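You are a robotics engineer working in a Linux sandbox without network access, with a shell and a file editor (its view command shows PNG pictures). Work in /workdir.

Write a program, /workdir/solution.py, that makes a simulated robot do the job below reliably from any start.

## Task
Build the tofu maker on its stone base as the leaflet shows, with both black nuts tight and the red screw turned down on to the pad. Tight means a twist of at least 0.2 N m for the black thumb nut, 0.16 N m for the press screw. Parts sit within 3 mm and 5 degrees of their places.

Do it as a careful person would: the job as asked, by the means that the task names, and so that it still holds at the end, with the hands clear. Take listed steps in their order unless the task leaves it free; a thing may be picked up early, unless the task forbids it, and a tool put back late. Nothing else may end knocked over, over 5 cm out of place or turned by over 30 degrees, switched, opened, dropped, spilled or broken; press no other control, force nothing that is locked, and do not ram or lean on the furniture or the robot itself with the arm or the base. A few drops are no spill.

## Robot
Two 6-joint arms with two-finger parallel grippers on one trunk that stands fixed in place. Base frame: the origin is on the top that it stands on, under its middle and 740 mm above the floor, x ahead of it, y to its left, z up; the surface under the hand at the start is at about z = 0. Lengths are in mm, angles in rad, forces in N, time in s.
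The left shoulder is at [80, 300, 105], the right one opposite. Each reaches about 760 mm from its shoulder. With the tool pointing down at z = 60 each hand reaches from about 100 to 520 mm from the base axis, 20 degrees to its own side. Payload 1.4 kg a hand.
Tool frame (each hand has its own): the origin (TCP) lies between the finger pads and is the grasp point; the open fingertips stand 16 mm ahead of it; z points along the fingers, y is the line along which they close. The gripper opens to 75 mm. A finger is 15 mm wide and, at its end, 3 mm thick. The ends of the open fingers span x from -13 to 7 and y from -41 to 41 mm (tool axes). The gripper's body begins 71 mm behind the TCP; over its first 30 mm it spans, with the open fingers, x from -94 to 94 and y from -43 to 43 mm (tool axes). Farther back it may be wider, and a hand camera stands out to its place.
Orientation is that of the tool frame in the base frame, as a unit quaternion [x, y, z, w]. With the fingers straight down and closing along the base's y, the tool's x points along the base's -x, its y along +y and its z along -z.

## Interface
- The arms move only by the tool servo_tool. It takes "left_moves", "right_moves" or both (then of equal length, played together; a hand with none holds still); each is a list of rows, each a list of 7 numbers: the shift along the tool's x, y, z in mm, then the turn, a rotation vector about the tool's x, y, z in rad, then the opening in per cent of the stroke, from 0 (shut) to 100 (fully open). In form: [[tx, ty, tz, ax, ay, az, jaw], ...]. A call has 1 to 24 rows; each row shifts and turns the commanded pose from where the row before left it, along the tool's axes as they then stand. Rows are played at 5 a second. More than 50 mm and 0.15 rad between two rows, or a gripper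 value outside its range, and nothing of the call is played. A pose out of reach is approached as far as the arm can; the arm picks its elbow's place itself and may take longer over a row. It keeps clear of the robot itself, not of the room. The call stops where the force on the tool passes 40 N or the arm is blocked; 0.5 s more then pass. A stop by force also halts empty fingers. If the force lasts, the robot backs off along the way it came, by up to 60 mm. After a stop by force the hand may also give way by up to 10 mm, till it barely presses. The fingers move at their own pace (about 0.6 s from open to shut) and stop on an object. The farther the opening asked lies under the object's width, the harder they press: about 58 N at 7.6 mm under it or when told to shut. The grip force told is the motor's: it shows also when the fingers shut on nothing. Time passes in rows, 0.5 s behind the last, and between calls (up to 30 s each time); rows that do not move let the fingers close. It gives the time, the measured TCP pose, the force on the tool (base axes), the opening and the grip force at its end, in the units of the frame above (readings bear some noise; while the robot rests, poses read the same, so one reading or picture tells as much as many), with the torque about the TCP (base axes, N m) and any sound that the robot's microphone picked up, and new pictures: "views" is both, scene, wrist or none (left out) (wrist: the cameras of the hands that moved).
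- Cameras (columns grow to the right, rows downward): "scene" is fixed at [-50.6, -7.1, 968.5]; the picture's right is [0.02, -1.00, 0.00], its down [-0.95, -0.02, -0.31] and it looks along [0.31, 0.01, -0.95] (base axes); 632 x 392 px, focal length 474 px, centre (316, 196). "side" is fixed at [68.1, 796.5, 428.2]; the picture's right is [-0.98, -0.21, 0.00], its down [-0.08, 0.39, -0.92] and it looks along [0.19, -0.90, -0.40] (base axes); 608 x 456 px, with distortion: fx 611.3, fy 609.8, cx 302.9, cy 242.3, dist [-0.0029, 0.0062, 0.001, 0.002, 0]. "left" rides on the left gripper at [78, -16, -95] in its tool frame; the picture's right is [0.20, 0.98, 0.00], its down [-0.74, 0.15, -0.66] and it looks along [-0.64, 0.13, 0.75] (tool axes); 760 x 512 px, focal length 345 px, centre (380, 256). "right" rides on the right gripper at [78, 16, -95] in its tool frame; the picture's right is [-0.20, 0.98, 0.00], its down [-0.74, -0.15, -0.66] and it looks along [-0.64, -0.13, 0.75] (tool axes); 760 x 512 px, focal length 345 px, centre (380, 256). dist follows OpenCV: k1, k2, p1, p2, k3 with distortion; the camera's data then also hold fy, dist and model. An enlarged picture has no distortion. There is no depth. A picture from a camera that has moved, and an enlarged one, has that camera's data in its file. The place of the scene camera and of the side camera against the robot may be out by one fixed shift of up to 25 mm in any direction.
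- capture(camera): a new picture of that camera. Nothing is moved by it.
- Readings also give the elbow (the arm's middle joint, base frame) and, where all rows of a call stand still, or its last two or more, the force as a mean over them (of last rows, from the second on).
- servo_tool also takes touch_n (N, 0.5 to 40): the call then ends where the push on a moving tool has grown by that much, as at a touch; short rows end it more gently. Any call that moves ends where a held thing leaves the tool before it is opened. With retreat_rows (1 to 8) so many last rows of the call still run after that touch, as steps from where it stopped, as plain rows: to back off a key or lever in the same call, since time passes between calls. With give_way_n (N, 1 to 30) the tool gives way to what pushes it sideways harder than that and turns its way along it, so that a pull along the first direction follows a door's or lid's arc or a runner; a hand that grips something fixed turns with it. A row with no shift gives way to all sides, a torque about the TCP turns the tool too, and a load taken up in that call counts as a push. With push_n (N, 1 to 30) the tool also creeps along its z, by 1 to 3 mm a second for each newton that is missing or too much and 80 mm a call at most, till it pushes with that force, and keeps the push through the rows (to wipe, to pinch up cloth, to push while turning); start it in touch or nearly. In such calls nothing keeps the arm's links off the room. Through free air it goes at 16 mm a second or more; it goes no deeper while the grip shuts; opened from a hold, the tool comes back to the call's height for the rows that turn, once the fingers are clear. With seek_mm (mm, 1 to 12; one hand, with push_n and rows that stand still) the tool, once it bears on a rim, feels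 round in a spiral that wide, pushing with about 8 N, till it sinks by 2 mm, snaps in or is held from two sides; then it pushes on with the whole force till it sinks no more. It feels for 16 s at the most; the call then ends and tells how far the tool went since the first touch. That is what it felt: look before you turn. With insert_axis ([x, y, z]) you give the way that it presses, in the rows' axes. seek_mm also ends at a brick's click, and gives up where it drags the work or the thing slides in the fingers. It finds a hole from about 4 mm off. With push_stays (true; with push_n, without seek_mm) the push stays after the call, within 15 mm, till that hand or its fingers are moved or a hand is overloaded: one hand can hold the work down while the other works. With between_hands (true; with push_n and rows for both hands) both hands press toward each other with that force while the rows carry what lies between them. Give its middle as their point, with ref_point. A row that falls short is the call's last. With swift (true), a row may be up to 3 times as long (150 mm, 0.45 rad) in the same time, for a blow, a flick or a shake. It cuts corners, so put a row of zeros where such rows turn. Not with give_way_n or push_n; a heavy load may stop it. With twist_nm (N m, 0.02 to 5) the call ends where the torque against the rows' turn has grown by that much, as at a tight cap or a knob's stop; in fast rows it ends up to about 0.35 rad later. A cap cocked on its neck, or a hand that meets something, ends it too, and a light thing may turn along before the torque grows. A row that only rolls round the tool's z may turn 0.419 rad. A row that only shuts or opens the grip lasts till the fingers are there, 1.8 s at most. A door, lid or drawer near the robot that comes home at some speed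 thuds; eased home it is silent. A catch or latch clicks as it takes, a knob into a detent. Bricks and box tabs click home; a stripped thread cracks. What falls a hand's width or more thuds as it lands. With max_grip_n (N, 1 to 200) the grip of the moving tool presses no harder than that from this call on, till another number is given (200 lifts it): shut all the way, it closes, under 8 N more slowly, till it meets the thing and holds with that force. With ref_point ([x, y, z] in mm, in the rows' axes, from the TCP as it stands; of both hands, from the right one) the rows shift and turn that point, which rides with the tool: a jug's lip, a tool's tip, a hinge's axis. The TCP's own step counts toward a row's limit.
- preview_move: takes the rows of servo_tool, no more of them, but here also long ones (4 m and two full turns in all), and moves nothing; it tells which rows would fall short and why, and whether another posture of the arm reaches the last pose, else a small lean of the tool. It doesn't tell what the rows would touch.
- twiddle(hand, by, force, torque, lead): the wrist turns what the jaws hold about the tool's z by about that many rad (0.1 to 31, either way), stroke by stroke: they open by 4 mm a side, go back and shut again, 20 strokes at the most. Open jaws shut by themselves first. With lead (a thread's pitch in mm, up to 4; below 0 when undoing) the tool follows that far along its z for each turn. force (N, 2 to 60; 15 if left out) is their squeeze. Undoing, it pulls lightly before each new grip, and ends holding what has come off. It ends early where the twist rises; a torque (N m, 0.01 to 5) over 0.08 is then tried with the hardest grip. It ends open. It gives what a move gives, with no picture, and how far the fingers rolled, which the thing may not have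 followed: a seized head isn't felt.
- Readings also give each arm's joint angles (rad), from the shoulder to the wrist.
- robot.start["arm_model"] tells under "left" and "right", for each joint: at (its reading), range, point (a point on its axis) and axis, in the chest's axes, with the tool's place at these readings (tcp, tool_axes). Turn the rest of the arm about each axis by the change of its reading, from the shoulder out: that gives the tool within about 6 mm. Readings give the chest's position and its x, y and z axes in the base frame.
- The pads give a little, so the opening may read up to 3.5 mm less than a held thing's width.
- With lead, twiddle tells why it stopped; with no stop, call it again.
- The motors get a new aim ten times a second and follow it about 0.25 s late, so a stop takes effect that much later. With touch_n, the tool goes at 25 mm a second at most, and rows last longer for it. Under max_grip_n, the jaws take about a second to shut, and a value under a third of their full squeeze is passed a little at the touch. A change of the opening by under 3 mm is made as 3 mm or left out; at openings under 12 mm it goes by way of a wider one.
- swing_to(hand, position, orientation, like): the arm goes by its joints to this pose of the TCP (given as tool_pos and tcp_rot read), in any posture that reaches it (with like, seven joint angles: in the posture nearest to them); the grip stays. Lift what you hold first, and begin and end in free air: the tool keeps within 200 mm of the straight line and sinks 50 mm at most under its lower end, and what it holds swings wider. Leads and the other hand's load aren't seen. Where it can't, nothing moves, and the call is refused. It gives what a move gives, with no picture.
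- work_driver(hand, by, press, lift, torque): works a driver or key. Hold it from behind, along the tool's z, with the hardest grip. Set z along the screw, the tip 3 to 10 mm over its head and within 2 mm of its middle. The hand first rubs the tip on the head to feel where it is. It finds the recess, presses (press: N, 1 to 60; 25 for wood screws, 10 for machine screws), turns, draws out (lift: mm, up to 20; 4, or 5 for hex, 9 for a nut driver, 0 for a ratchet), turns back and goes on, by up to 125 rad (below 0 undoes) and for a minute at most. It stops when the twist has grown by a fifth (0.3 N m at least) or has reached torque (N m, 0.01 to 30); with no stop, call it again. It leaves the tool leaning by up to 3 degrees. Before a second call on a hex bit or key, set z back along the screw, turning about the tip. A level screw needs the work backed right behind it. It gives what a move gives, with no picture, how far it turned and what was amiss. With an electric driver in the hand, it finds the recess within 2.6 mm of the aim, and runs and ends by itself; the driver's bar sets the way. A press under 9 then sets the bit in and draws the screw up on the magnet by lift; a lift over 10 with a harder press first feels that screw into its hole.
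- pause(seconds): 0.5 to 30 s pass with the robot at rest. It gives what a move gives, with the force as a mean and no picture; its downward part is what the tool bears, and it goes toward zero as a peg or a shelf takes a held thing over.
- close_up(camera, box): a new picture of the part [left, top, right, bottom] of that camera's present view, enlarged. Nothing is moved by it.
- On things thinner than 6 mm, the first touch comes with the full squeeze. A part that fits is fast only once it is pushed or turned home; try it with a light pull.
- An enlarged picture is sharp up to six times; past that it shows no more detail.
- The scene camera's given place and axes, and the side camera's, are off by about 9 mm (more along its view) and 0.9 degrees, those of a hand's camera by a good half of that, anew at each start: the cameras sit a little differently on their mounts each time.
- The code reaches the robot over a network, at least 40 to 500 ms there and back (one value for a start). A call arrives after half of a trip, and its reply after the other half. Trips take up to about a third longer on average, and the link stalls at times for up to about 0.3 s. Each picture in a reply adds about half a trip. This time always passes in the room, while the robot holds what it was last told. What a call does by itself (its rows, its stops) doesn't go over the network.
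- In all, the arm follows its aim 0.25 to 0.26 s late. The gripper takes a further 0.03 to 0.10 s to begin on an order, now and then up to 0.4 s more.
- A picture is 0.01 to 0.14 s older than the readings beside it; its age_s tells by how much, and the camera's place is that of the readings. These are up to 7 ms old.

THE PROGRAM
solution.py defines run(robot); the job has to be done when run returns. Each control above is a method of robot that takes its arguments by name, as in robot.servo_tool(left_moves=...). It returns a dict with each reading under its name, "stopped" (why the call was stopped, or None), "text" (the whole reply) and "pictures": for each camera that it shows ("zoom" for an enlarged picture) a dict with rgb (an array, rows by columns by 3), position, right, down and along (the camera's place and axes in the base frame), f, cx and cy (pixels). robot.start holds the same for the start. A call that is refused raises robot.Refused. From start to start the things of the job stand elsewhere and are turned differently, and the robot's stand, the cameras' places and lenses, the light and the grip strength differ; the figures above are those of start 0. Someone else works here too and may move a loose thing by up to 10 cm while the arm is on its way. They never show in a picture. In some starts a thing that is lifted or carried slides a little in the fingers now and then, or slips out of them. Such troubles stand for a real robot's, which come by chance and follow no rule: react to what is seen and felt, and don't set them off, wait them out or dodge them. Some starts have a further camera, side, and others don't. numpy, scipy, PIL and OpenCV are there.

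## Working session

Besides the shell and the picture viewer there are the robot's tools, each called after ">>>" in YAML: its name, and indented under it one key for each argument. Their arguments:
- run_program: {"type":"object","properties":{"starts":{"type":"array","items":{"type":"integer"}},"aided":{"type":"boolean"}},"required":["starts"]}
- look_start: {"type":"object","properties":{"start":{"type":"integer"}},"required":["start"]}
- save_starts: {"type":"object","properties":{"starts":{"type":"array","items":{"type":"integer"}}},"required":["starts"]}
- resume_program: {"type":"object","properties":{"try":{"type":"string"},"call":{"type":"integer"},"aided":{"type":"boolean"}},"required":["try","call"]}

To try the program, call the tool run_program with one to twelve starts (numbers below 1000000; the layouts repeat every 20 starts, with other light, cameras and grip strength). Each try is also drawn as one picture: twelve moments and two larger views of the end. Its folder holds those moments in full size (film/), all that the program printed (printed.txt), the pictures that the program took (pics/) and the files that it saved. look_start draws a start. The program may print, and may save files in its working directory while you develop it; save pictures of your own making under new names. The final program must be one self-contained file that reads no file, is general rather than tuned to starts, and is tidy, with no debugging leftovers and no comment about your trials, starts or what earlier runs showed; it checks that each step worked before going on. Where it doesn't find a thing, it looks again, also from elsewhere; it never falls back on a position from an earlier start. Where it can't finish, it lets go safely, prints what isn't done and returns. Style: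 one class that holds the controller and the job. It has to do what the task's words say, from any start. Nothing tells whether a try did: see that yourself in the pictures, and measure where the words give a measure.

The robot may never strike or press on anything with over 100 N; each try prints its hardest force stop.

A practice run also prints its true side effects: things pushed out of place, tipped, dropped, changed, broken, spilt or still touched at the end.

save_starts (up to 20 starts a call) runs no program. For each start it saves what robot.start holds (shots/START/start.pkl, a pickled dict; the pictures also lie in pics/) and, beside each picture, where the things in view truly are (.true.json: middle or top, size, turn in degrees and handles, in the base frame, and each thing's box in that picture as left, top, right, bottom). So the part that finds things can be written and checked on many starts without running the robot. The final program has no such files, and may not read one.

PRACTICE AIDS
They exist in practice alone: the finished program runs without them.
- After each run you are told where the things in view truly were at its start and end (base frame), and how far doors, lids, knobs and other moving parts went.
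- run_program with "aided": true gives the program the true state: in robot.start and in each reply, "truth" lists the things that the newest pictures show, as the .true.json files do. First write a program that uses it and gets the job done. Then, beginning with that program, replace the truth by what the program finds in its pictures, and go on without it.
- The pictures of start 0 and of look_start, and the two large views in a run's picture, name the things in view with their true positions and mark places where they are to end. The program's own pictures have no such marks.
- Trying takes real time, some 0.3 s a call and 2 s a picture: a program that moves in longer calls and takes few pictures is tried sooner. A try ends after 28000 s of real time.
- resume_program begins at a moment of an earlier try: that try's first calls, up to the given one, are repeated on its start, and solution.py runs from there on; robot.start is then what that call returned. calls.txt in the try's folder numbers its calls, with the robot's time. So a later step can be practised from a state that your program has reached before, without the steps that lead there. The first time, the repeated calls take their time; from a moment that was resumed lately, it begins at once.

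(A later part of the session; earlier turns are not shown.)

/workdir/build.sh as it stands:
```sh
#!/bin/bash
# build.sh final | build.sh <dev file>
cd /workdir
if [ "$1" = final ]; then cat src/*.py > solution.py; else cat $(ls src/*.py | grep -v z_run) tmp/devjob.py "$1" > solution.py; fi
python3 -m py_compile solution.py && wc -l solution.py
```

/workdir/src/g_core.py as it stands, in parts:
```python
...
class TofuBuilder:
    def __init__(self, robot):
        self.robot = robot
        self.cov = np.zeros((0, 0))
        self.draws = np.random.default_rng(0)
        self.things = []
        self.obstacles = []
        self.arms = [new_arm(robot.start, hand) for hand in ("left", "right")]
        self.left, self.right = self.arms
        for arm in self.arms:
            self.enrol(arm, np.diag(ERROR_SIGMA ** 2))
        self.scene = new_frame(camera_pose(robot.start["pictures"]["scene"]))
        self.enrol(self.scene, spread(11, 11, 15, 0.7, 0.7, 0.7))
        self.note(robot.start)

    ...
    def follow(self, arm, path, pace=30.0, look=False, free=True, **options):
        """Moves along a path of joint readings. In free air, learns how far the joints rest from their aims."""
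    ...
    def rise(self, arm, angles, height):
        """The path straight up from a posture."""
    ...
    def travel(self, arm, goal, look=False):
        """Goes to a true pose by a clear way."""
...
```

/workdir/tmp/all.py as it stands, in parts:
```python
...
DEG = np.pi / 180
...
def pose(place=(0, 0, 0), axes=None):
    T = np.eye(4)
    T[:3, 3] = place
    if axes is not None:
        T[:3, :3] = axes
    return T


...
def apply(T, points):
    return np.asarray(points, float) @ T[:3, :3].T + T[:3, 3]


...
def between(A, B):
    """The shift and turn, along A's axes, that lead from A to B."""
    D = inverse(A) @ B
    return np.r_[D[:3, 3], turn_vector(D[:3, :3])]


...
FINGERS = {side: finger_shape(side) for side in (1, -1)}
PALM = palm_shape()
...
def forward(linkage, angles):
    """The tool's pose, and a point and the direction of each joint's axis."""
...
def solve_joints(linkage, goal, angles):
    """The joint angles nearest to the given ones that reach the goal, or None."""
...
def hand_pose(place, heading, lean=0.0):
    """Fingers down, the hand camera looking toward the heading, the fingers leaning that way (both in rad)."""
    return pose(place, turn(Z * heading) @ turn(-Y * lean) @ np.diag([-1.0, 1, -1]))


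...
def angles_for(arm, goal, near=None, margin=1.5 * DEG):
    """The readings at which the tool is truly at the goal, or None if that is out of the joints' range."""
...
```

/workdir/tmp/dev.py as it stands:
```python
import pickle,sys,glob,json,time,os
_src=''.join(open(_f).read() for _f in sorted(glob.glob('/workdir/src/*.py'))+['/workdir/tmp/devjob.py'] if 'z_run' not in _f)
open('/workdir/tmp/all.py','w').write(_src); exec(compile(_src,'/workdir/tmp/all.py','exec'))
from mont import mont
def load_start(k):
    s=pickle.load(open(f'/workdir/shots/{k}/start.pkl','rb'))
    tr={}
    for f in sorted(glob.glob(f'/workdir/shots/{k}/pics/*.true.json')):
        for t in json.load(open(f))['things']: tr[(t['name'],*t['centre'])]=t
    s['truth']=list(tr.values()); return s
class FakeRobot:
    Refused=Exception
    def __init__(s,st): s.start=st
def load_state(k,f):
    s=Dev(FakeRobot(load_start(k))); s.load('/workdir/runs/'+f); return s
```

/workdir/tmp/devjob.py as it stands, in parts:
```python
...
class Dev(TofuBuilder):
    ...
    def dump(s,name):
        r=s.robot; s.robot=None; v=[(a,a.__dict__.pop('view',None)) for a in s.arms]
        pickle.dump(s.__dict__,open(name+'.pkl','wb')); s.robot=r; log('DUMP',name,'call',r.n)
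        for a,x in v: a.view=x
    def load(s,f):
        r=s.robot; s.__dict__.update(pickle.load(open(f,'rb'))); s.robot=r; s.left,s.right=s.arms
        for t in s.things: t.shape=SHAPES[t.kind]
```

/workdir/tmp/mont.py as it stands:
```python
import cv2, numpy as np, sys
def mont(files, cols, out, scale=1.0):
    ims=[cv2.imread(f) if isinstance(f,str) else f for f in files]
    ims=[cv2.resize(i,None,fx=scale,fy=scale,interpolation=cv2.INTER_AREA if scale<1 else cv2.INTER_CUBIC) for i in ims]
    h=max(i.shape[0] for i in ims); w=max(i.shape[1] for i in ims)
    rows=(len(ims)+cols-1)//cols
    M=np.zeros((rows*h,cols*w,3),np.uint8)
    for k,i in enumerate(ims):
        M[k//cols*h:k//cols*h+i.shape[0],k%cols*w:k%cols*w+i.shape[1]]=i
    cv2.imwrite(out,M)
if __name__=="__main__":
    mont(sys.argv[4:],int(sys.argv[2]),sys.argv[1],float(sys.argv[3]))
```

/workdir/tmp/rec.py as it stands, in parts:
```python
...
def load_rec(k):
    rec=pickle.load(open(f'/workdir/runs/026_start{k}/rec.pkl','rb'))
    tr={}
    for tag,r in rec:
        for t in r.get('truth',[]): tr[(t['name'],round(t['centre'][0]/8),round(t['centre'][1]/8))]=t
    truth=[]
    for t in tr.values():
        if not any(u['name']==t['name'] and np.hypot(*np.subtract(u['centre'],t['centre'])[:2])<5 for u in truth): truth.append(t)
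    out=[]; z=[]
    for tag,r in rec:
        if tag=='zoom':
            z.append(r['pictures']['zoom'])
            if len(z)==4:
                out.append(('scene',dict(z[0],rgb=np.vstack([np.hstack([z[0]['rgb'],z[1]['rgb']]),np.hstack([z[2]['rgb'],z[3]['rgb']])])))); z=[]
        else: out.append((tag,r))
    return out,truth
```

```bash
cd /workdir && cat > tmp/p2.py <<'EOF'
def run(robot):
    s=Dev(robot); rec=[]; rng=np.random.default_rng(1)
    L,R=s.arms
    for a in s.arms:
        side=1 if a is L else -1
        s.follow(a,np.array(s.rise(a,a.angles,225)),35)
        s.travel(a,hand_pose((290, side * 370, 225), side * 10 * DEG, 22 * DEG))
    n=0
    while n<900:
        a=s.arms[int(n%4==3)]; side=1 if a is L else -1
        near=rng.random()<0.7
        p=(rng.uniform(60,260),side*rng.uniform(100,420),rng.uniform(15,330)) if near else (rng.uniform(60,480),side*rng.uniform(-200,400),rng.uniform(15,340))
        T=hand_pose(p,rng.uniform(-3.1,3.1),rng.uniform(-20,55)*DEG)
        q=angles_for(a,T)
        if q is None: continue
        n+=1
        q0=solve_joints(a.linkage,a.command,a.angles)
        path=[q0+(q-q0)*u for u in 1-(1-np.arange(1,25)/24)**1.5]
        poses=[a.command]+[forward(a.linkage,x)[0] for x in path]
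        rows=[[*map(float,between(A,B)),100.0] for A,B in zip(poses,poses[1:])]
        try: r=robot.preview_move(**{a.hand+'_moves':rows})
        except Exception as e: r={'text':'REFUSED '+str(e)}
        rec.append((a.hand,np.array(path),r['text']))
    pickle.dump((rec,{k:v for k,v in robot.start.items()}),open('prev.pkl','wb'))
    print(rec[0][2][:300])
EOF
./build.sh tmp/p2.py
```

```text
1723 solution.py
```

>>> run_program:
  starts: [46]
  aided: true

```text
start 46: the program ran to its end; ended at 144 s after 904 calls; force stops 0; side effects: none; picture: runs/028_start46/film.png
truly, at the start (base frame, mm): tofu maker base middle [339.0, 141.0, 88.0], turned -94.0 degrees; drain plate middle [293.0, -84.0, 6.0], turned -87.0 degrees; long mould wall middle [243.0, -269.0, 40.0], turned -13.0 degrees; short mould wall middle [262.0, -183.0, 40.0], turned -13.0 degrees; long mould wall middle [233.0, -312.0, 40.0], turned -13.0 degrees; short mould wall middle [253.0, -226.0, 40.0], turned -13.0 degrees; pressing board middle [191.0, 89.0, 20.0], turned -114.0 degrees; pressure pad middle [172.0, -58.0, 8.0], turned -62.0 degrees; cross beam middle [460.0, 119.0, 10.0], turned -88.0 degrees; black thumb nut middle [377.0, -52.0, 8.0], turned -106.0 degrees; black thumb nut middle [430.0, -124.0, 8.0], turned -107.0 degrees; press screw middle [176.0, 263.0, 41.0], turned -60.0 degrees; drying rack middle [248.0, -247.0, 10.0], turned -13.0 degrees; green leaf glass middle [305.0, 460.0, 38.0], turned -90.0 degrees; screw stand middle [176.0, 263.0, 16.0], turned -60.0 degrees; amber tea flask middle [210.0, 460.0, 33.0], turned -90.0 degrees
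truly, at the end (base frame, mm): tofu maker base middle [339.0, 141.0, 88.0], turned -94.0 degrees; drain plate middle [293.0, -84.0, 6.0], turned -87.0 degrees; long mould wall middle [243.0, -269.0, 40.0], turned -13.0 degrees; short mould wall middle [262.0, -183.0, 40.0], turned -13.0 degrees; long mould wall middle [233.0, -312.0, 40.0], turned -13.0 degrees; short mould wall middle [253.0, -226.0, 40.0], turned -13.0 degrees; pressing board middle [191.0, 89.0, 20.0], turned -114.0 degrees; pressure pad middle [172.0, -58.0, 8.0], turned -62.0 degrees; cross beam middle [460.0, 119.0, 10.0], turned -88.0 degrees; black thumb nut middle [377.0, -52.0, 8.0], turned -106.0 degrees; black thumb nut middle [430.0, -124.0, 8.0], turned -107.0 degrees; press screw middle [176.0, 263.0, 41.0], turned -60.0 degrees; green leaf glass middle [305.0, 460.0, 38.0], turned -90.0 degrees; amber tea flask middle [210.0, 460.0, 33.0], turned -90.0 degrees; drying rack middle [248.0, -247.0, 10.0], turned -13.0 degrees; screw stand middle [176.0, 263.0, 16.0], turned -60.0 degrees
every row is in reach
```

```bash
cd /workdir/tmp && cat > prev1.py <<'EOF'
from dev import *
import re,collections
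rec,st=pickle.load(open('/workdir/runs/028_start46/prev.pkl','rb'))
s=Dev(FakeRobot(st))
c=collections.Counter(); ex={}
for h,p,t in rec:
    m=re.search(r'\(row (\d+): ([^;]*);',t); k=m.group(2) if m else t[:40]
    c[k]+=1; ex[k]=t
for k in c: print(c[k],ex[k][:420]); print()
for h,p,t in [r for r in rec if "can't take" in r[2]][:25]:
    m=re.search(r'\(row (\d+): ([^;]*);',t); i=int(m.group(1))-1; a=getattr(s,h)
    print(h,i,p[i]/DEG,forward(a.linkage,p[i])[0][:3,3],m.group(2)[:20],re.search('short by[^)]*',t).group(0))
EOF
OMP_NUM_THREADS=1 python3 prev1.py
```

```text
728 every row is in reach

171 left hand would fall short: row 22, 23, 24 (row 22: the arm would meet the robot's body; short by 7.0 mm and 0.017 rad; no clear posture reaches the last pose from here; it does with the tool turned by [0.244, 0.07, 0.0] rad about the base axes)

1 right hand would fall short: row 22, 23, 24 (row 22: the arm would meet the other arm; short by 9.0 mm and 0.017 rad; no clear posture reaches the last pose from here; it does with the tool turned by [0.157, 0.175, 0.105] rad about the base axes)
```

```bash
cd /workdir/tmp && cat > prev2.py <<'EOF'
from dev import *
import re,collections
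rec,st=pickle.load(open('/workdir/runs/028_start46/prev.pkl','rb'))
s=Dev(FakeRobot(st))
def seg(P,a,b):
    u=np.clip((P-a)@(b-a)/((b-a)@(b-a)),0,1); d=np.linalg.norm(P-a-u[:,None]*(b-a),axis=1); return d.min()
def feats(a,q):
    T,J,_=forward(a.linkage,q)
    parts={'fing':np.vstack([apply(T@pose(Y*sd*37.5),FINGERS[sd].skin) for sd in(1,-1)]),'palm':apply(T,PALM.skin),'lens':apply(T,a.lens.shape.skin),'wrist':J[4:]}
    segs={'foot':(J[0]*(1,1,0),J[0]*(1,1,0)+Z*105),'upper':(J[1],J[2]),'mast':(np.zeros(3),Z*400)}
    return {(p,g):seg(P,*S) for p,P in parts.items() for g,S in segs.items()}
ok=[];bad=[];info=[]
for h,p,t in rec:
    a=getattr(s,h); m=re.search(r'\(row (\d+): ([^;]*);',t)
    if m and 'body' in t:
        i=int(m.group(1))-1; bad.append(feats(a,p[i])); ok.append(feats(a,p[i-1])); info.append((h,p[i]/DEG,forward(a.linkage,p[i])[0][:3,3]))
    elif not m: ok.append(feats(a,p[-1]))
keys=list(ok[0]); O=np.array([[f[k] for k in keys] for f in ok]); B=np.array([[f[k] for k in keys] for f in bad])
for j,k in enumerate(keys): print(k,np.percentile(O[:,j],[0,.5,2,5]),np.percentile(B[:,j],[0,10,30,50]))
pickle.dump((keys,O,B,info),open('prev2.pkl','wb'))
# greedy cover
th=O.min(0).copy()
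while True:
    un=~(B<th).any(1)
    print('uncovered',un.sum(),'false',(O<th).any(1).sum(),th)
    if un.sum()==0: break
    best=None
    for j in range(len(keys)):
        for t in np.sort(B[un,j])[:40]+.1:
            t2=th.copy(); t2[j]=t
            gain=un.sum()-(~(B<t2).any(1)).sum(); cost=(O<t2).any(1).sum()-(O<th).any(1).sum()
            if best is None or gain/(cost+3)>best[0]: best=(gain/(cost+3),t2)
    th=best[1]
EOF
OMP_NUM_THREADS=1 python3 prev2.py
```

```text
('fing', 'foot') [46.9 51.8 57.4 62.7] [44.5 52.5 58.8 64. ]
('fing', 'upper') [33.3 37.8 40.9 45.5] [30.3 36.6 41.4 46. ]
('fing', 'mast') [ 1.1 20.1 54.5 86.4] [  2.8 114.1 190.3 246. ]
('palm', 'foot') [63.2 66.2 79.2 86.8] [56.6 76.6 85.2 95.2]
('palm', 'upper') [44.7 51.8 62.4 69.1] [43.8 59.9 67.8 76.9]
('palm', 'mast') [ 7.4 35.8 63.7 94.1] [  6.6 132.2 204.9 261.1]
('lens', 'foot') [45.  53.5 58.5 64.4] [36.9 53.5 63.5 92.8]
('lens', 'upper') [25.2 31.  33.1 40.2] [24.  30.1 38.  70.6]
('lens', 'mast') [ 9.7 33.1 71.4 97.9] [ 24.5 164.3 233.2 274.9]
('wrist', 'foot') [128.9 143.  151.1 159.9] [137.1 150.  163.7 175.1]
('wrist', 'upper') [112.7 126.3 134.6 143. ] [119.8 133.6 146.1 155.9]
('wrist', 'mast') [ 57.   81.6 106.8 139.6] [ 57.9 171.  269.3 314.5]
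uncovered 159 false 0 [ 46.9  33.3   1.1  63.2  44.7   7.4  45.   25.2   9.7 128.9 112.7  57. ]
uncovered 140 false 3 [ 46.9  33.3   1.1  63.2  44.7   7.4  45.   30.5   9.7 128.9 112.7  57. ]
uncovered 120 false 7 [ 46.9  37.5   1.1  63.2  44.7   7.4  45.   30.5   9.7 128.9 112.7  57. ]
uncovered 101 false 14 [ 46.9  37.5   1.1  63.2  44.7   7.4  56.2  30.5   9.7 128.9 112.7  57. ]
uncovered 68 false 31 [ 46.9  42.1   1.1  63.2  44.7   7.4  56.2  30.5   9.7 128.9 112.7  57. ]
uncovered 60 false 36 [ 46.9  42.7   1.1  63.2  44.7   7.4  56.2  30.5   9.7 128.9 112.7  57. ]
uncovered 49 false 46 [ 46.9  42.7   1.1  63.2  44.7   7.4  58.6  30.5   9.7 128.9 112.7  57. ]
uncovered 46 false 47 [ 46.9  42.7   1.1  63.2  44.7   7.4  58.6  31.3   9.7 128.9 112.7  57. ]
uncovered 34 false 62 [ 46.9  45.3   1.1  63.2  44.7   7.4  58.6  31.3   9.7 128.9 112.7  57. ]
uncovered 31 false 65 [ 46.9  45.3   1.1  63.2  60.9   7.4  58.6  31.3   9.7 128.9 112.7  57. ]
uncovered 21 false 86 [ 46.9  45.3   1.1  63.2  60.9   7.4  63.9  31.3   9.7 128.9 112.7  57. ]
uncovered 19 false 88 [ 46.9  45.3   1.1  63.2  60.9   7.4  63.9  31.3  26.4 128.9 112.7  57. ]
uncovered 18 false 89 [ 46.9  45.3   1.1  63.2  60.9   7.4  63.9  31.3  26.4 128.9 132.   57. ]
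uncovered 14 false 105 [ 46.9  45.3   1.1  63.2  60.9   7.4  63.9  31.3  26.4 128.9 132.  103.7]
uncovered 11 false 117 [ 46.9  46.3   1.1  63.2  60.9   7.4  63.9  31.3  26.4 128.9 132.  103.7]
uncovered 8 false 141 [ 46.9  46.3   1.1  63.2  60.9   7.4  63.9  37.   26.4 128.9 132.  103.7]
uncovered 5 false 178 [ 46.9  46.3  89.7  63.2  60.9   7.4  63.9  37.   26.4 128.9 132.  103.7]
uncovered 4 false 189 [ 64.1  46.3  89.7  63.2  60.9   7.4  63.9  37.   26.4 128.9 132.  103.7]
uncovered 2 false 216 [ 64.1  46.3 109.8  63.2  60.9   7.4  63.9  37.   26.4 128.9 132.  103.7]
uncovered 0 false 260 [ 64.1  46.3 109.8  63.2  60.9   7.4  63.9  37.   26.4 128.9 153.7 103.7]
```

```bash
cd /workdir/tmp && python3 - <<'EOF'
import pickle,glob,numpy as np,json
for k in [105,12,20,9,107,16,17,10,3,14,11,2]:
    rec=pickle.load(open(f'/workdir/runs/026_start{k}/rec.pkl','rb'))
    sc=rec[0][1]['pictures']['scene']
    z=[r['pictures']['zoom'] for t,r in rec if t=='zoom'][:4]
    print(k,sc['rgb'].shape,sc['f'],'dist' in sc,list(rec[0][1]['pictures']),[(p['rgb'].shape[:2],round(p['f'],1),round(p['cx'],1),round(p['cy'],1)) for p in (z[0],z[3])],np.abs(np.subtract(z[0]['along'],z[3]['along'])).max())
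print(rec[0][1]['truth'][0]); print([k for k in [r for t,r in rec if t=='zoom'][0]])
EOF
sed -n '/#395 /,/#399 /p' ../runs/027_start41/log.txt | cut -c1-250; grep -n -B3 -A3 "#337 TEXT" ../runs/027_start46/log.txt | cut -c1-220
```

```text
105 (392, 632, 3) 538.5 False ['scene', 'right', 'left', 'side'] [((392, 632), 1077.0, 632.0, 392.0), ((392, 632), 1077.0, 0.0, 0.0)] 0.0
12 (392, 632, 3) 345.9 False ['scene', 'right', 'left', 'side'] [((392, 632), 691.8, 632.0, 392.0), ((392, 632), 691.8, 0.0, 0.0)] 0.0
20 (392, 632, 3) 433.4 False ['scene', 'right', 'left', 'side'] [((392, 632), 866.7, 632.0, 392.0), ((392, 632), 866.7, 0.0, 0.0)] 0.0
9 (392, 632, 3) 431.8 False ['scene', 'right', 'left', 'side'] [((392, 632), 863.6, 632.0, 392.0), ((392, 632), 863.6, 0.0, 0.0)] 0.0
107 (392, 632, 3) 503.0 False ['scene', 'right', 'left', 'side'] [((392, 632), 1006.0, 632.0, 392.0), ((392, 632), 1006.0, 0.0, 0.0)] 0.0
16 (392, 632, 3) 521.9 False ['scene', 'right', 'left', 'side'] [((392, 632), 1043.7, 632.0, 392.0), ((392, 632), 1043.7, 0.0, 0.0)] 0.0
17 (392, 632, 3) 538.5 False ['scene', 'right', 'left', 'side'] [((392, 632), 1077.0, 632.0, 392.0), ((392, 632), 1077.0, 0.0, 0.0)] 0.0
10 (392, 632, 3) 470.4 False ['scene', 'right', 'left', 'side'] [((392, 632), 940.8, 632.0, 392.0), ((392, 632), 940.8, 0.0, 0.0)] 0.0
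3 (392, 632, 3) 447.7 False ['scene', 'right', 'left', 'side'] [((392, 632), 895.4, 632.0, 392.0), ((392, 632), 895.4, 0.0, 0.0)] 0.0
14 (392, 632, 3) 454.7 False ['scene', 'right', 'left', 'side'] [((392, 632), 909.5, 632.0, 392.0), ((392, 632), 909.5, 0.0, 0.0)] 0.0
11 (392, 632, 3) 456.2 False ['scene', 'right', 'left', 'side'] [((392, 632), 912.4, 632.0, 392.0), ((392, 632), 912.4, 0.0, 0.0)] 0.0
2 (392, 632, 3) 412.0 False ['scene', 'right', 'left', 'side'] [((392, 632), 823.9, 632.0, 392.0), ((392, 632), 823.9, 0.0, 0.0)] 0.0
{'name': 'tofu maker base', 'centre': [334.0, 134.0, 88.0], 'size': [250.0, 130.0, 176.0], 'yaw': -97.0, 'tilt': 0, 'foot_top_z': [0.0, 176.0]}
['stopped', '2.00 times; it has an f, cx and cy of its own', 'truth', 'pictures']
539-swing 120 None [ 1.9  1.8  9.5 -0.2  0.5 -0.1] [-2.5  5.  -3.2] [-0.04, -0.02, -0.06] 41.6 890.6
540-swing -120 None [ 0.6  0.1  8.4 -0.6  0.5 -0.1] [-2.8  1.2  0. ] [0.06, 0.02, 0.05] 23.0 899.0
541-swing 120 None [ 1.7  2.2  9.   0.1 -0.1 -0.1] [-2.8  5.7 -4.2] [-0.08, 0.0, -0.08] 41.0 903.4
542:  #337 TEXT ['stopped in row 1 (left hand): the held thing left the tool; the commanded pose is now the measured one']
543-swing -120 stopped in row 1 (left hand): the held thing left the tool; the commanded pose is now the measured one [ -3.7  -5.7  11.7  -0.3   0.1 119.8] [-0.9  1.3 -1.9] [0.02, -0.01, 0.02] 0.0 905.7
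544-  #338 t=907.1 seen B71 L59 S70 L87 S78 Bd75 Pd76 Bm88 N86 N93
545-swing -5 None [-0.2  1.  -0.7 -0.2 -0.3  0.1] [ 2.5 -4.4  3.3] [0.06, 0.02, 0.01] 41.3 907.1
```

```bash
cd /workdir/runs; sed -n '/PICK nut/,$p' 027_start46/log.txt | grep -v " seen \|TEXT" | awk '/^hold nut/{f=1} f' | sed -n '10,72p' | cut -c1-150 | sed 's/stopped in row \([0-9]*\) (left hand): \(.\{20\}\).*one /STOP\1 \2/'
```

```text
#374 left at [ 426.7 -119.    56.5] miss [ 1.8 -1.4 -0.3 -0.3 -0.4  0.2] F [-4.5  4.8 -1.2] 
#375 left at [ 428.5 -118.4  232.3] miss [-0.8  0.3  0.3 -0.2 -0.1 -0.1] F [-1.8  1.7 -2.1] 
#376 left at [342.8 246.1 234. ] miss [ 1.2 -0.2 -1.4  0.4  0.5  0.3] F [ 1.3 -1.5  0.8] 
  #377 held nut 0.84 op 23.0 grip 54.6 [ 0.1  0.  -0.1  0.  -0.  -0. ] 
#377 left at [344.5 244.3 204.9] miss [-1.2  1.3  2.5  0.  -0.2 -0.1] F [-1.6  0.7 -1.4] 
  #378 held nut 0.82 op 23.0 grip 55.1 [ 0.1 -0.  -0.   0.  -0.  -0. ] 
#378 left at [343.8 245.4 203.1] miss [ 0.7  0.6 -1.6  0.2  0.5  0. ] F [ 1.8 -1.8  1.9] 
#379 left at [344.9 246.7 196.4] miss [-0.6 -0.6 -0.3 -0.1 -0.   0. ] F [-0.6 -0.8  1.3] 
#380 left at [344.6 246.  191.2] miss [-0.2  0.2 -1.8  0.   0.1 -0. ] F [ 3.4 -0.3  3.6] 
#381 left at [344.6 246.3 191. ] miss [-0.3 -0.2 -3.5  0.1  0.4  0.3] F [ 0.9 -2.1  3.3] 
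  #382 held nut 0.80 op 23.0 grip 55.0 [ 0.  -0.  -0.1 -0.   0.2  0. ] 
   sunk [ 0.2 -0.   7.6 -0.1 -0.2 -0.4] [ 1.8 -1.1  3.6]
  #383 held nut 0.82 op 23.0 grip 55.2 [-0.1 -0.   0.  -0.1  0.2  0. ] 
swing -115 None [ 0.3 -0.2 -0.7 -0.4 -0.1  0.5] [-1.1 -0.8  3.6] [0.16, 0.18, 0.11] 23.0 979.6
pull 0.23763224595595034 [ 0.3 -0.4 -0.3]
DUMP started_nut1 call 385
swing 119 None [-1.2  0.6 -3.4  0.3  0.8 -0.1] [-1.8  2.3 -3.5] [-0.1, -0.02, -0.04] 41.0 987.4
swing -120 None [ 0.1  0.3 -3.   0.4  0.3  0.7] [-2.2 -1.7 -0.6] [0.06, 0.06, 0.05] 25.0 995.7
swing 119 None [-0.2  0.5 -2.5  0.4  0.5 -0. ] [-2.1  2.2 -1.6] [-0.05, -0.02, -0.07] 41.9 1000.2
swing -120 None [ 0.1 -0.2 -2.5  0.2  0.4 -0.3] [-3.6 -2.5 -0.1] [0.12, -0.19, 0.07] 24.6 1007.0
swing 120 None [-0.7 -0.5 -2.2  0.2  0.5 -0.3] [-4.   2.4 -5.1] [-0.03, -0.06, -0.09] 41.6 1011.5
swing -120 None [ 0.1  0.3 -2.   0.5  0.4  0.2] [-3.4 -1.6 -0.3] [0.05, -0.29, 0.06] 23.4 1019.2
swing 120 None [ 0.8 -0.2 -2.6  0.3  0.5 -0. ] [-3.1  2.4 -3.3] [-0.07, -0.11, 0.02] 41.6 1023.8
swing -120 None [ 0.3 -1.  -2.5  0.3  0.4 -0. ] [-3.4 -1.1  0.2] [-0.02, -0.11, 0.07] 24.6 1031.3
swing 120 None [ 0.  -0.2 -1.8  0.1  0.8 -0.1] [-3.3  2.8 -2.6] [-0.08, 0.03, -0.08] 41.6 1035.8
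swing -120 None [ 0.1  0.3 -1.7  0.4  0.7  0. ] [-3.2 -2.5 -0.4] [0.22, -0.26, 0.11] 24.6 1043.6
swing 120 None [ 1.3 -0.6 -1.9  0.4  0.6 -0.3] [-2.9  2.7 -3.5] [-0.1, 0.0, -0.06] 41.6 1048.1
swing -120 None [ 0.1  0.1 -2.2  0.5  0.5  0.2] [-3.5 -1.8 -0.6] [0.05, -0.01, 0.05] 23.4 1055.6
swing 120 None [ 1.4 -0.6 -2.1  0.1  0.7 -0.2] [-2.1  1.1 -2.6] [-0.02, 0.01, -0.06] 41.6 1060.0
swing -120 None [ 0.5 -0.7 -1.7  0.5  0.6  0. ] [-4.2 -0.7 -0.1] [0.0, -0.11, 0.09] 25.0 1068.1
swing 120 None [ 2.  -1.1 -2.3  0.5  0.6  0. ] [-2.5  2.  -3.5] [-0.06, -0.03, -0.07] 41.9 1072.6
swing -120 None [ 0.5 -0.5 -2.5  0.5  0.9  0. ] [-6.2 -2.  -0.7] [0.17, -0.29, 0.09] 24.6 1079.8
swing 120 None [ 2.1 -0.5 -2.   0.6  0.5  0.1] [-0.4 -0.9 -0.9] [0.02, 0.01, 0.04] 41.6 1084.5
swing -120 None [ 0.7 -1.7 -1.8  0.   1.  -0.2] [-0.7 -0.7 -0.2] [0.0, -0.07, 0.05] 23.7 1092.8
swing 120 None [ 1.6 -1.1 -2.2  0.4  0.7 -0.1] [-2.3  1.9 -3. ] [-0.08, 0.0, -0.09] 41.6 1097.3
swing -120 None [ 1.  -1.7 -1.7  0.3  1.1 -0.2] [-5.3 -2.9  0. ] [0.15, -0.34, 0.08] 25.0 1105.6
swing 120 None [ 2.8 -1.6 -1.4  0.2  0.6 -0.1] [1.1 1.1 0.1] [-0.05, 0.06, -0.07] 41.9 1110.4
swing -120 None [ 1.  -2.1 -1.5  0.1  0.7 -0.1] [-4.5 -1.7  0.3] [0.1, -0.22, 0.06] 24.6 1117.9
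swing 120 None [ 3.1 -1.  -1.2  0.3  0.4 -0. ] [-2.   2.7 -2.5] [-0.05, 0.0, -0.05] 41.6 1122.8
swing -120 None [ 1.1 -2.5 -1.7  0.1  0.8 -0.2] [-4.9 -2.4  0.4] [0.12, -0.29, 0.04] 23.4 1130.5
swing 120 None [ 3.4  0.  -1.7  0.3  0.6  0.1] [-1.5  1.9 -2.5] [-0.07, 0.02, -0.1] 41.6 1135.4
swing -120 None [ 0.8 -1.5 -1.7  0.4  1.   0.5] [-3.6 -1.3  0.3] [0.01, 0.01, 0.09] 24.6 1142.9
swing 120 None [ 3.4 -1.  -0.9  0.3  0.7 -0.1] [-3.5  3.  -3.9] [-0.01, -0.04, -0.03] 41.6 1147.4
swing -120 None [ 1.  -1.6 -1.2 -0.2  1.3  0.1] [-6.  -1.9  0.4] [0.15, -0.23, 0.11] 24.3 1155.0
swing 120 None [ 4.3 -0.7 -1.7  0.1  0.5  0.2] [-3.3  2.4 -3.2] [-0.05, -0.03, -0.02] 41.3 1159.5
swing -120 None [ 1.1 -2.1 -1.   0.2  1.1 -0.2] [-6.5 -1.4 -0.3] [0.08, -0.46, 0.09] 23.4 1167.0
swing 120 None [ 4.6 -1.4 -1.1  0.4  0.7 -0.1] [ 0.3  1.6 -0.9] [-0.05, 0.04, -0.08] 41.3 1171.4
swing -120 None [ 1.4 -1.9 -0.8  0.2  1.3 -0.1] [-4.4 -0.5 -0.3] [0.05, -0.28, 0.05] 25.0 1179.7
swing 120 None [ 4.4 -1.1 -0.7  0.1  0.4 -0. ] [-2.9  3.1 -2.6] [-0.04, -0.02, -0.04] 41.9 1184.2
swing -120 None [ 2.2 -3.4 -0.7  0.   1.3 -0. ] [-4.5 -1.9 -1.5] [0.25, -0.23, 0.04] 23.4 1192.2
swing 120 None [ 5.5 -1.1 -0.6  0.1  0.6  0. ] [1.9 0.3 1.1] [-0.01, 0.05, -0.08] 41.3 1196.6
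swing -120 STOP4 the torque grew by t[ -0.1  -6.7  -0.1   1.4   0.
swing 0 None [-0.4  0.3  1.2 -0.4  0.2  0.2] [ 1.8 -0.8  2.4] [0.06, 0.06, 0.0] 41.3 1200.3
tight 1.5 [ 0.  -0.3  0.1  0.1 -0.2 -0.7] [ 0.7 -1.7  0.3] [0.0, 0.08] 24.0
tight 3.0 [-0.   0.1  0.2  0.  -0.3 -1.9] [ 2.1 -1.8  2.2] [0.08, 0.15] 24.0
tight 4.5 [-0.1 -0.   0.3  0.1 -0.7 -3.3] [ 1.2 -1.5  1.6] [0.15, 0.12] 24.0
tight 6.0 [-0.   0.1  0.3  0.1 -0.4 -4.8] [ 3.7 -2.2  3.6] [0.12, 0.2] 24.0
tight 7.5 [-0.2  0.3  0.3  0.1 -0.5 -6.5] [ 1.3 -2.5  1.9] [0.2, 0.18] 24.0
tight 9.0 [-0.3  0.4  0.3 -0.  -0.7 -7.8] [ 1.6 -1.7  2.4] [0.18, 0.19] 24.0
tight 10.5 [-0.3  0.3  0.2  0.  -0.7 -8.4] [ 1.1 -2.5  2.2] [0.19, 0.25] 24.0
tight 12.0 [-0.3  0.2  0.3 -0.  -0.6 -9.9] [ 1.8 -2.4  2. ] [0.25, 0.28] 24.0
tight 13.5 [ -0.5   0.4   0.3  -0.1  -0.6 -11.3] [ 1.8 -1.7  1.3] [0.28, 0.32] 24.0
tight 15.0 [ -0.8   0.6   0.2  -0.1  -0.6 -12.8] [ 0.6 -2.   2.8] [0.32, 0.28] 24.0
```

```bash
cd /workdir/runs; sed -n '/DUMP beam/,/#337 TEXT/p' 027_start46/log.txt | grep -v "TEXT\|held" | awk '/^hold nut/{f=1} f' | sed -n '14,100p' | grep -v "swing -120" | cut -c1-110; echo; for k in 41 49; do grep "^swing 1[12]" 027_start$k/log.txt | sed -E 's/.*None \[([^]]*)\].*/\1/' | awk '{printf "(%s %s %s)",$1,$2,$3}'; echo; done
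```

```text
#280 left at [371.  -47.1  48.7] miss [ 1.1 -5.1  6.  -1.  -0.6 -0.1] F [ 0.3 -0.8 -2. ] 
#281 left at [374.2 -47.1 230.5] miss [-2.3  0.9  0.6 -0.  -0.  -0.2] F [ 2.2 -1.   0.5] 
#282 left at [325.4  36.7 229.9] miss [ 1.8 -4.   1.2 -0.5 -0.4  0. ] F [-2.2  2.6 -3.9] 
  #283 t=657.7 seen B72 L53 S81 L89 S86 Bd74 Pd81 Bm88
#283 left at [328.8  31.  206. ] miss [-2.1  1.4  0.4  0.2  0.4 -0. ] F [-0.3 -0.3  0.5] 
  #284 t=659.2 seen B71 L41! S79 L88 S85 Bd70 Pd74 Bm90 N95
#284 left at [328.3  31.6 200.5] miss [-0.8  1.  -0.4  0.3 -0.1 -0.1] F [ 1.7 -3.6  2.9] 
  #285 t=661.3 seen B72 L43 S78 L88 S83 Bd68 Pd81 Bm89 N95
#285 left at [326.5  34.7 200.1] miss [ 0.5 -1.8 -0.1 -0.2 -0.1  0.2] F [ 2.6 -2.2  1.7] 
  #286 t=662.8 seen B70 L37! S75 L88 S82 Bd71 Pd72 Bm88 N94
#286 left at [325.6  32.2 200.6] miss [ 1.3  0.3 -0.3  0.2 -0.1  0.1] F [-2.2  2.9 -2.2] 
#287 left at [327.3  31.3 196.1] miss [-0.1  1.1 -2.6  0.4  0.2 -0. ] F [ 1.2 -3.3  2.7] 
#288 left at [327.4  31.6 195.9] miss [-0.2  0.8 -7.   1.1  0.9  0. ] F [ 1.3 -1.9  3.3] 
  #289 t=667.8 seen B74 L41! S73 L88 S82 Bd74 Pd80 Bm87 N94
   sunk [ 0.6 -1.4 14.  -1.1 -0.9  0. ] [ 2.  -2.5  3.8]
   stir 4.0 [0. 0.] [-3.7  1.6] [-0.1 -1.6 13.9 -1.  -0.7  0. ] [-0.7  2.2  0.9]
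   stir 4.0 [0. 0.] [-1.6 -3.7] [ 1.2 -0.4 13.3  0.3 -0.5  0.3] [-2.9  4.4 -0.4]
   stir 4.0 [0. 0.] [ 3.7 -1.6] [ 0.5 -1.7 13.8 -0.   0.4 -0.1] [-0.1 -3.4  4.9]
   stir 4.0 [0. 0.] [1.6 3.7] [-0.8 -3.1 13.8 -1.1  0.4 -0.6] [ 1.  -1.   3.2]
  #294 t=676.8 seen B72 L43 S74 L86 S77 Bd71 Pd78 Bm88 N95
   stir 5.5 [-0.3  2.2] [-5.3  4.4] [-0.4  1.  10.9 -0.5 -0.6  0.2] [1.3 1.  0.3]
  #296 t=680.2 seen B69 L47 S72 L86 S79 Bd76 Pd83 Bm86 N95
   sunk [-0.5  0.3 11.1 -0.5 -0.8  0.2] [ 1.3  1.1 -0.1]
   stir 4.0 [0. 0.] [3.9 0.7] [ 0.1  0.4  7.5  0.2  0.9 -0. ] [ 0.7 -3.6  3.8]
  #298 t=683.3 seen B69 L44 S69 L88 S79 Bd77 Pd79 Bm86 N93
   sunk [-0.5  0.1  7.4  0.3  0.6 -0.3] [ 0.8 -3.9  4.5]
  #299 t=688.0 seen B48 L85 L92 Bm87 N88
swing -115 None [-0.4  0.1 -0.4 -0.4  0.1  0.7] [-4.5  2.5 -0.4] [-0.05, -0.06, 0.07] 23.4 688.0
pull 0.5969581105199495 [ 2.8 -1.9  3.1]
DUMP started_nut0 call 301
  #302 t=695.5 seen B69 L44 S71 L87 S77 Bd74 Pd80 Bm83 N85
swing 119 None [-1.   1.8 -0.7  0.5  0.1 -0.2] [-3.7  5.6 -4.5] [-0.1, -0.01, -0.05] 41.3 695.5
swing 120 None [-0.   1.   0.5  0.3 -0.1  0.1] [-3.2  5.6 -3.8] [-0.08, 0.0, -0.04] 41.6 709.1
swing 120 None [-0.3  1.4  0.9  0.1  0.2 -0.1] [-2.5  5.9 -3.3] [-0.09, 0.05, -0.05] 41.9 721.0
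swing 119 None [ 0.2  1.7  1.3  0.1 -0.1 -0. ] [-2.2  5.9 -4.5] [-0.09, 0.03, -0.06] 41.3 733.6
  #310 t=745.5 seen B69 L33! S72 L88 S82 Bd72 Pd75 Bm84 N82
swing 120 None [ 0.4  1.5  2.   0.   0.  -0.1] [-1.7  5.1 -2.9] [-0.02, 0.01, -0.05] 41.6 745.5
swing 120 None [ 0.2  2.2  2.9  0.1  0.2 -0.3] [ 1.8 -1.5  1.3] [0.01, 0.11, -0.05] 41.6 758.5
swing 120 None [ 0.2  1.8  3.1  0.2 -0.1 -0.3] [-2.8  5.  -3.9] [-0.07, 0.02, -0.05] 41.3 770.7
swing 120 None [ 0.8  1.8  4.9  0.  -0.1  0. ] [-2.4  5.8 -4.8] [-0.06, 0.02, -0.05] 41.9 781.8
  #318 t=793.1 seen B71 L50 S74 L87 S83 Bd69 Pd73 Bm86 N82
swing 120 None [ 0.6  1.4  4.5 -0.1  0.4 -0.3] [-2.   4.1 -4.4] [-0.03, 0.04, -0.08] 41.6 793.1
swing 120 None [ 1.   2.   4.9  0.1  0.1 -0.3] [-2.   4.5 -3.9] [-0.08, 0.0, -0.05] 41.3 806.1
swing 120 None [ 1.2  2.   6.2  0.1  0.  -0.1] [-3.   4.  -3.1] [-0.08, 0.01, -0.06] 41.9 818.1
swing 120 None [0.7 2.6 6.5 0.1 0.  0. ] [-2.8  5.8 -4.1] [-0.09, 0.01, -0.06] 41.6 829.9
  #326 t=841.8 seen B72 L39! S77 L88 S80 Bd70 Pd76 Bm87 N79
swing 120 None [ 1.2  1.7  7.   0.2  0.1 -0.4] [ 0.2  1.9 -0.7] [0.0, 0.0, -0.03] 41.3 841.8
swing 120 None [ 1.6  2.5  7.4  0.   0.1 -0.1] [-3.   6.8 -4.8] [-0.08, 0.02, -0.09] 41.9 854.7
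swing 120 None [ 1.9  2.6  8.3 -0.   0.3 -0.1] [-1.1  2.4 -1. ] [-0.07, 0.01, -0.06] 41.3 866.6
swing 120 None [ 2.6  2.   8.9 -0.  -0.   0. ] [-0.2  0.6 -1.3] [-0.05, 0.03, -0.04] 41.0 880.1
  #334 t=890.6 seen B69 L45 S76 L86 S83 Bd71 Pd77 Bm88 N81
swing 120 None [ 1.9  1.8  9.5 -0.2  0.5 -0.1] [-2.5  5.  -3.2] [-0.04, -0.02, -0.06] 41.6 890.6
swing 120 None [ 1.7  2.2  9.   0.1 -0.1 -0.1] [-2.8  5.7 -4.2] [-0.08, 0.0, -0.08] 41.0 903.4

(-0.3 -0.4 -2.2)(-0.3 -0.4 -2.4)(1. -1.2 -1.9)(0.4 -1. -2.1)(0.9 0.7 -2.7)(0.4 -0.2 -3.1)(0.4 0.4 -2.7)(0.7 -0.5 -3.5)(-0.4 -0.2 -3.2)(1.1 0.2 -4.)(0.9 0. -4.6)(0.9 0.2 -4.2)(1.1 -0.4 -5.1)(0.9 0.1 -5.1)(1.5 0.5 -5.8)(1.2 0.3 -5.7)(1.8 1.2 -5.5)(3.1 -0.2 -5.2)(-0.7 0.4 -0.4)(-1.4 0.6 0.2)(-1.4 0.3 0.5)(-1.9 0.4 1.7)(-2.5 0.9 2.3)(-2.7 1.2 2.6)(-3.8 1.3 3.8)(-3.8 0.5 4.)(-4.2 1.2 4.4)(-4.8 0.9 4.8)(-5.7 0.9 5.8)(-5.7 0.4 6.8)(-6. 0.8 7.1)(-7.2 0.8 8.5)(-7.1 0.7 9.)(0.3 -0.2 -1.7)(-0.2 -0.5 -0.8)(-0.9 -0.3 -0.5)(-1.4 0.1 0.4)(0.2 0.4 -1.)(0.6 0.8 -0.1)(1.4 0.6 -1.1)(1.1 1.1 -1.7)(0.5 0. -1.6)(1. 0.1 -1.4)(1.1 0.6 -1.7)(2.4 0.3 -0.8)(-1. 1. -1.1)
(1.1 -0.8 0.1)(-0.8 -0.5 1.5)(0.9 -0.2 -0.2)(0.8 0.1 -0.1)(1. 0. 0.6)(1. -0.1 0.7)(1.2 -0.1 1.)(1.4 0.7 1.)(1.3 -0.1 0.8)(0.4 -0.6 1.8)(0.5 -0. 2.3)(0.4 -0.7 1.9)(0.7 -1.1 1.)(0.5 -1.3 1.4)(1.1 -0.1 1.1)(0.3 0.4 2.2)(0.7 0.4 0.7)(0. -0.9 1.4)(-3.2 1. -3.6)(-1.9 0.7 -3.4)(-1.3 0.9 -2.9)(-1.8 1.3 -3.)(-0.2 1.7 -1.4)(-0.2 1.3 -2.2)(1.4 1.4 -1.5)(1.1 2.3 -2.6)(0.9 2.7 -1.3)(1.5 2.7 -1.5)(0.7 3.1 -1.2)(2.4 2.2 -0.3)(2. 2.8 -1.)(3.2 3.4 0.3)(2.1 2.4 -0.4)(3.7 3.8 0.1)(3.8 3.7 -0.3)(4.8 4.4 0.8)(-0.2 -0.4 -1.8)(-0.1 -0.6 -0.5)(0.2 -0.6 -1.2)(-0.1 -0.3 -2.3)(0.3 -0.5 -1.4)(0.6 0.9 -0.7)(-0.7 -0. -0.5)(1.7 -0.2 -1.2)(-0.8 -1.1 -1.9)
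```

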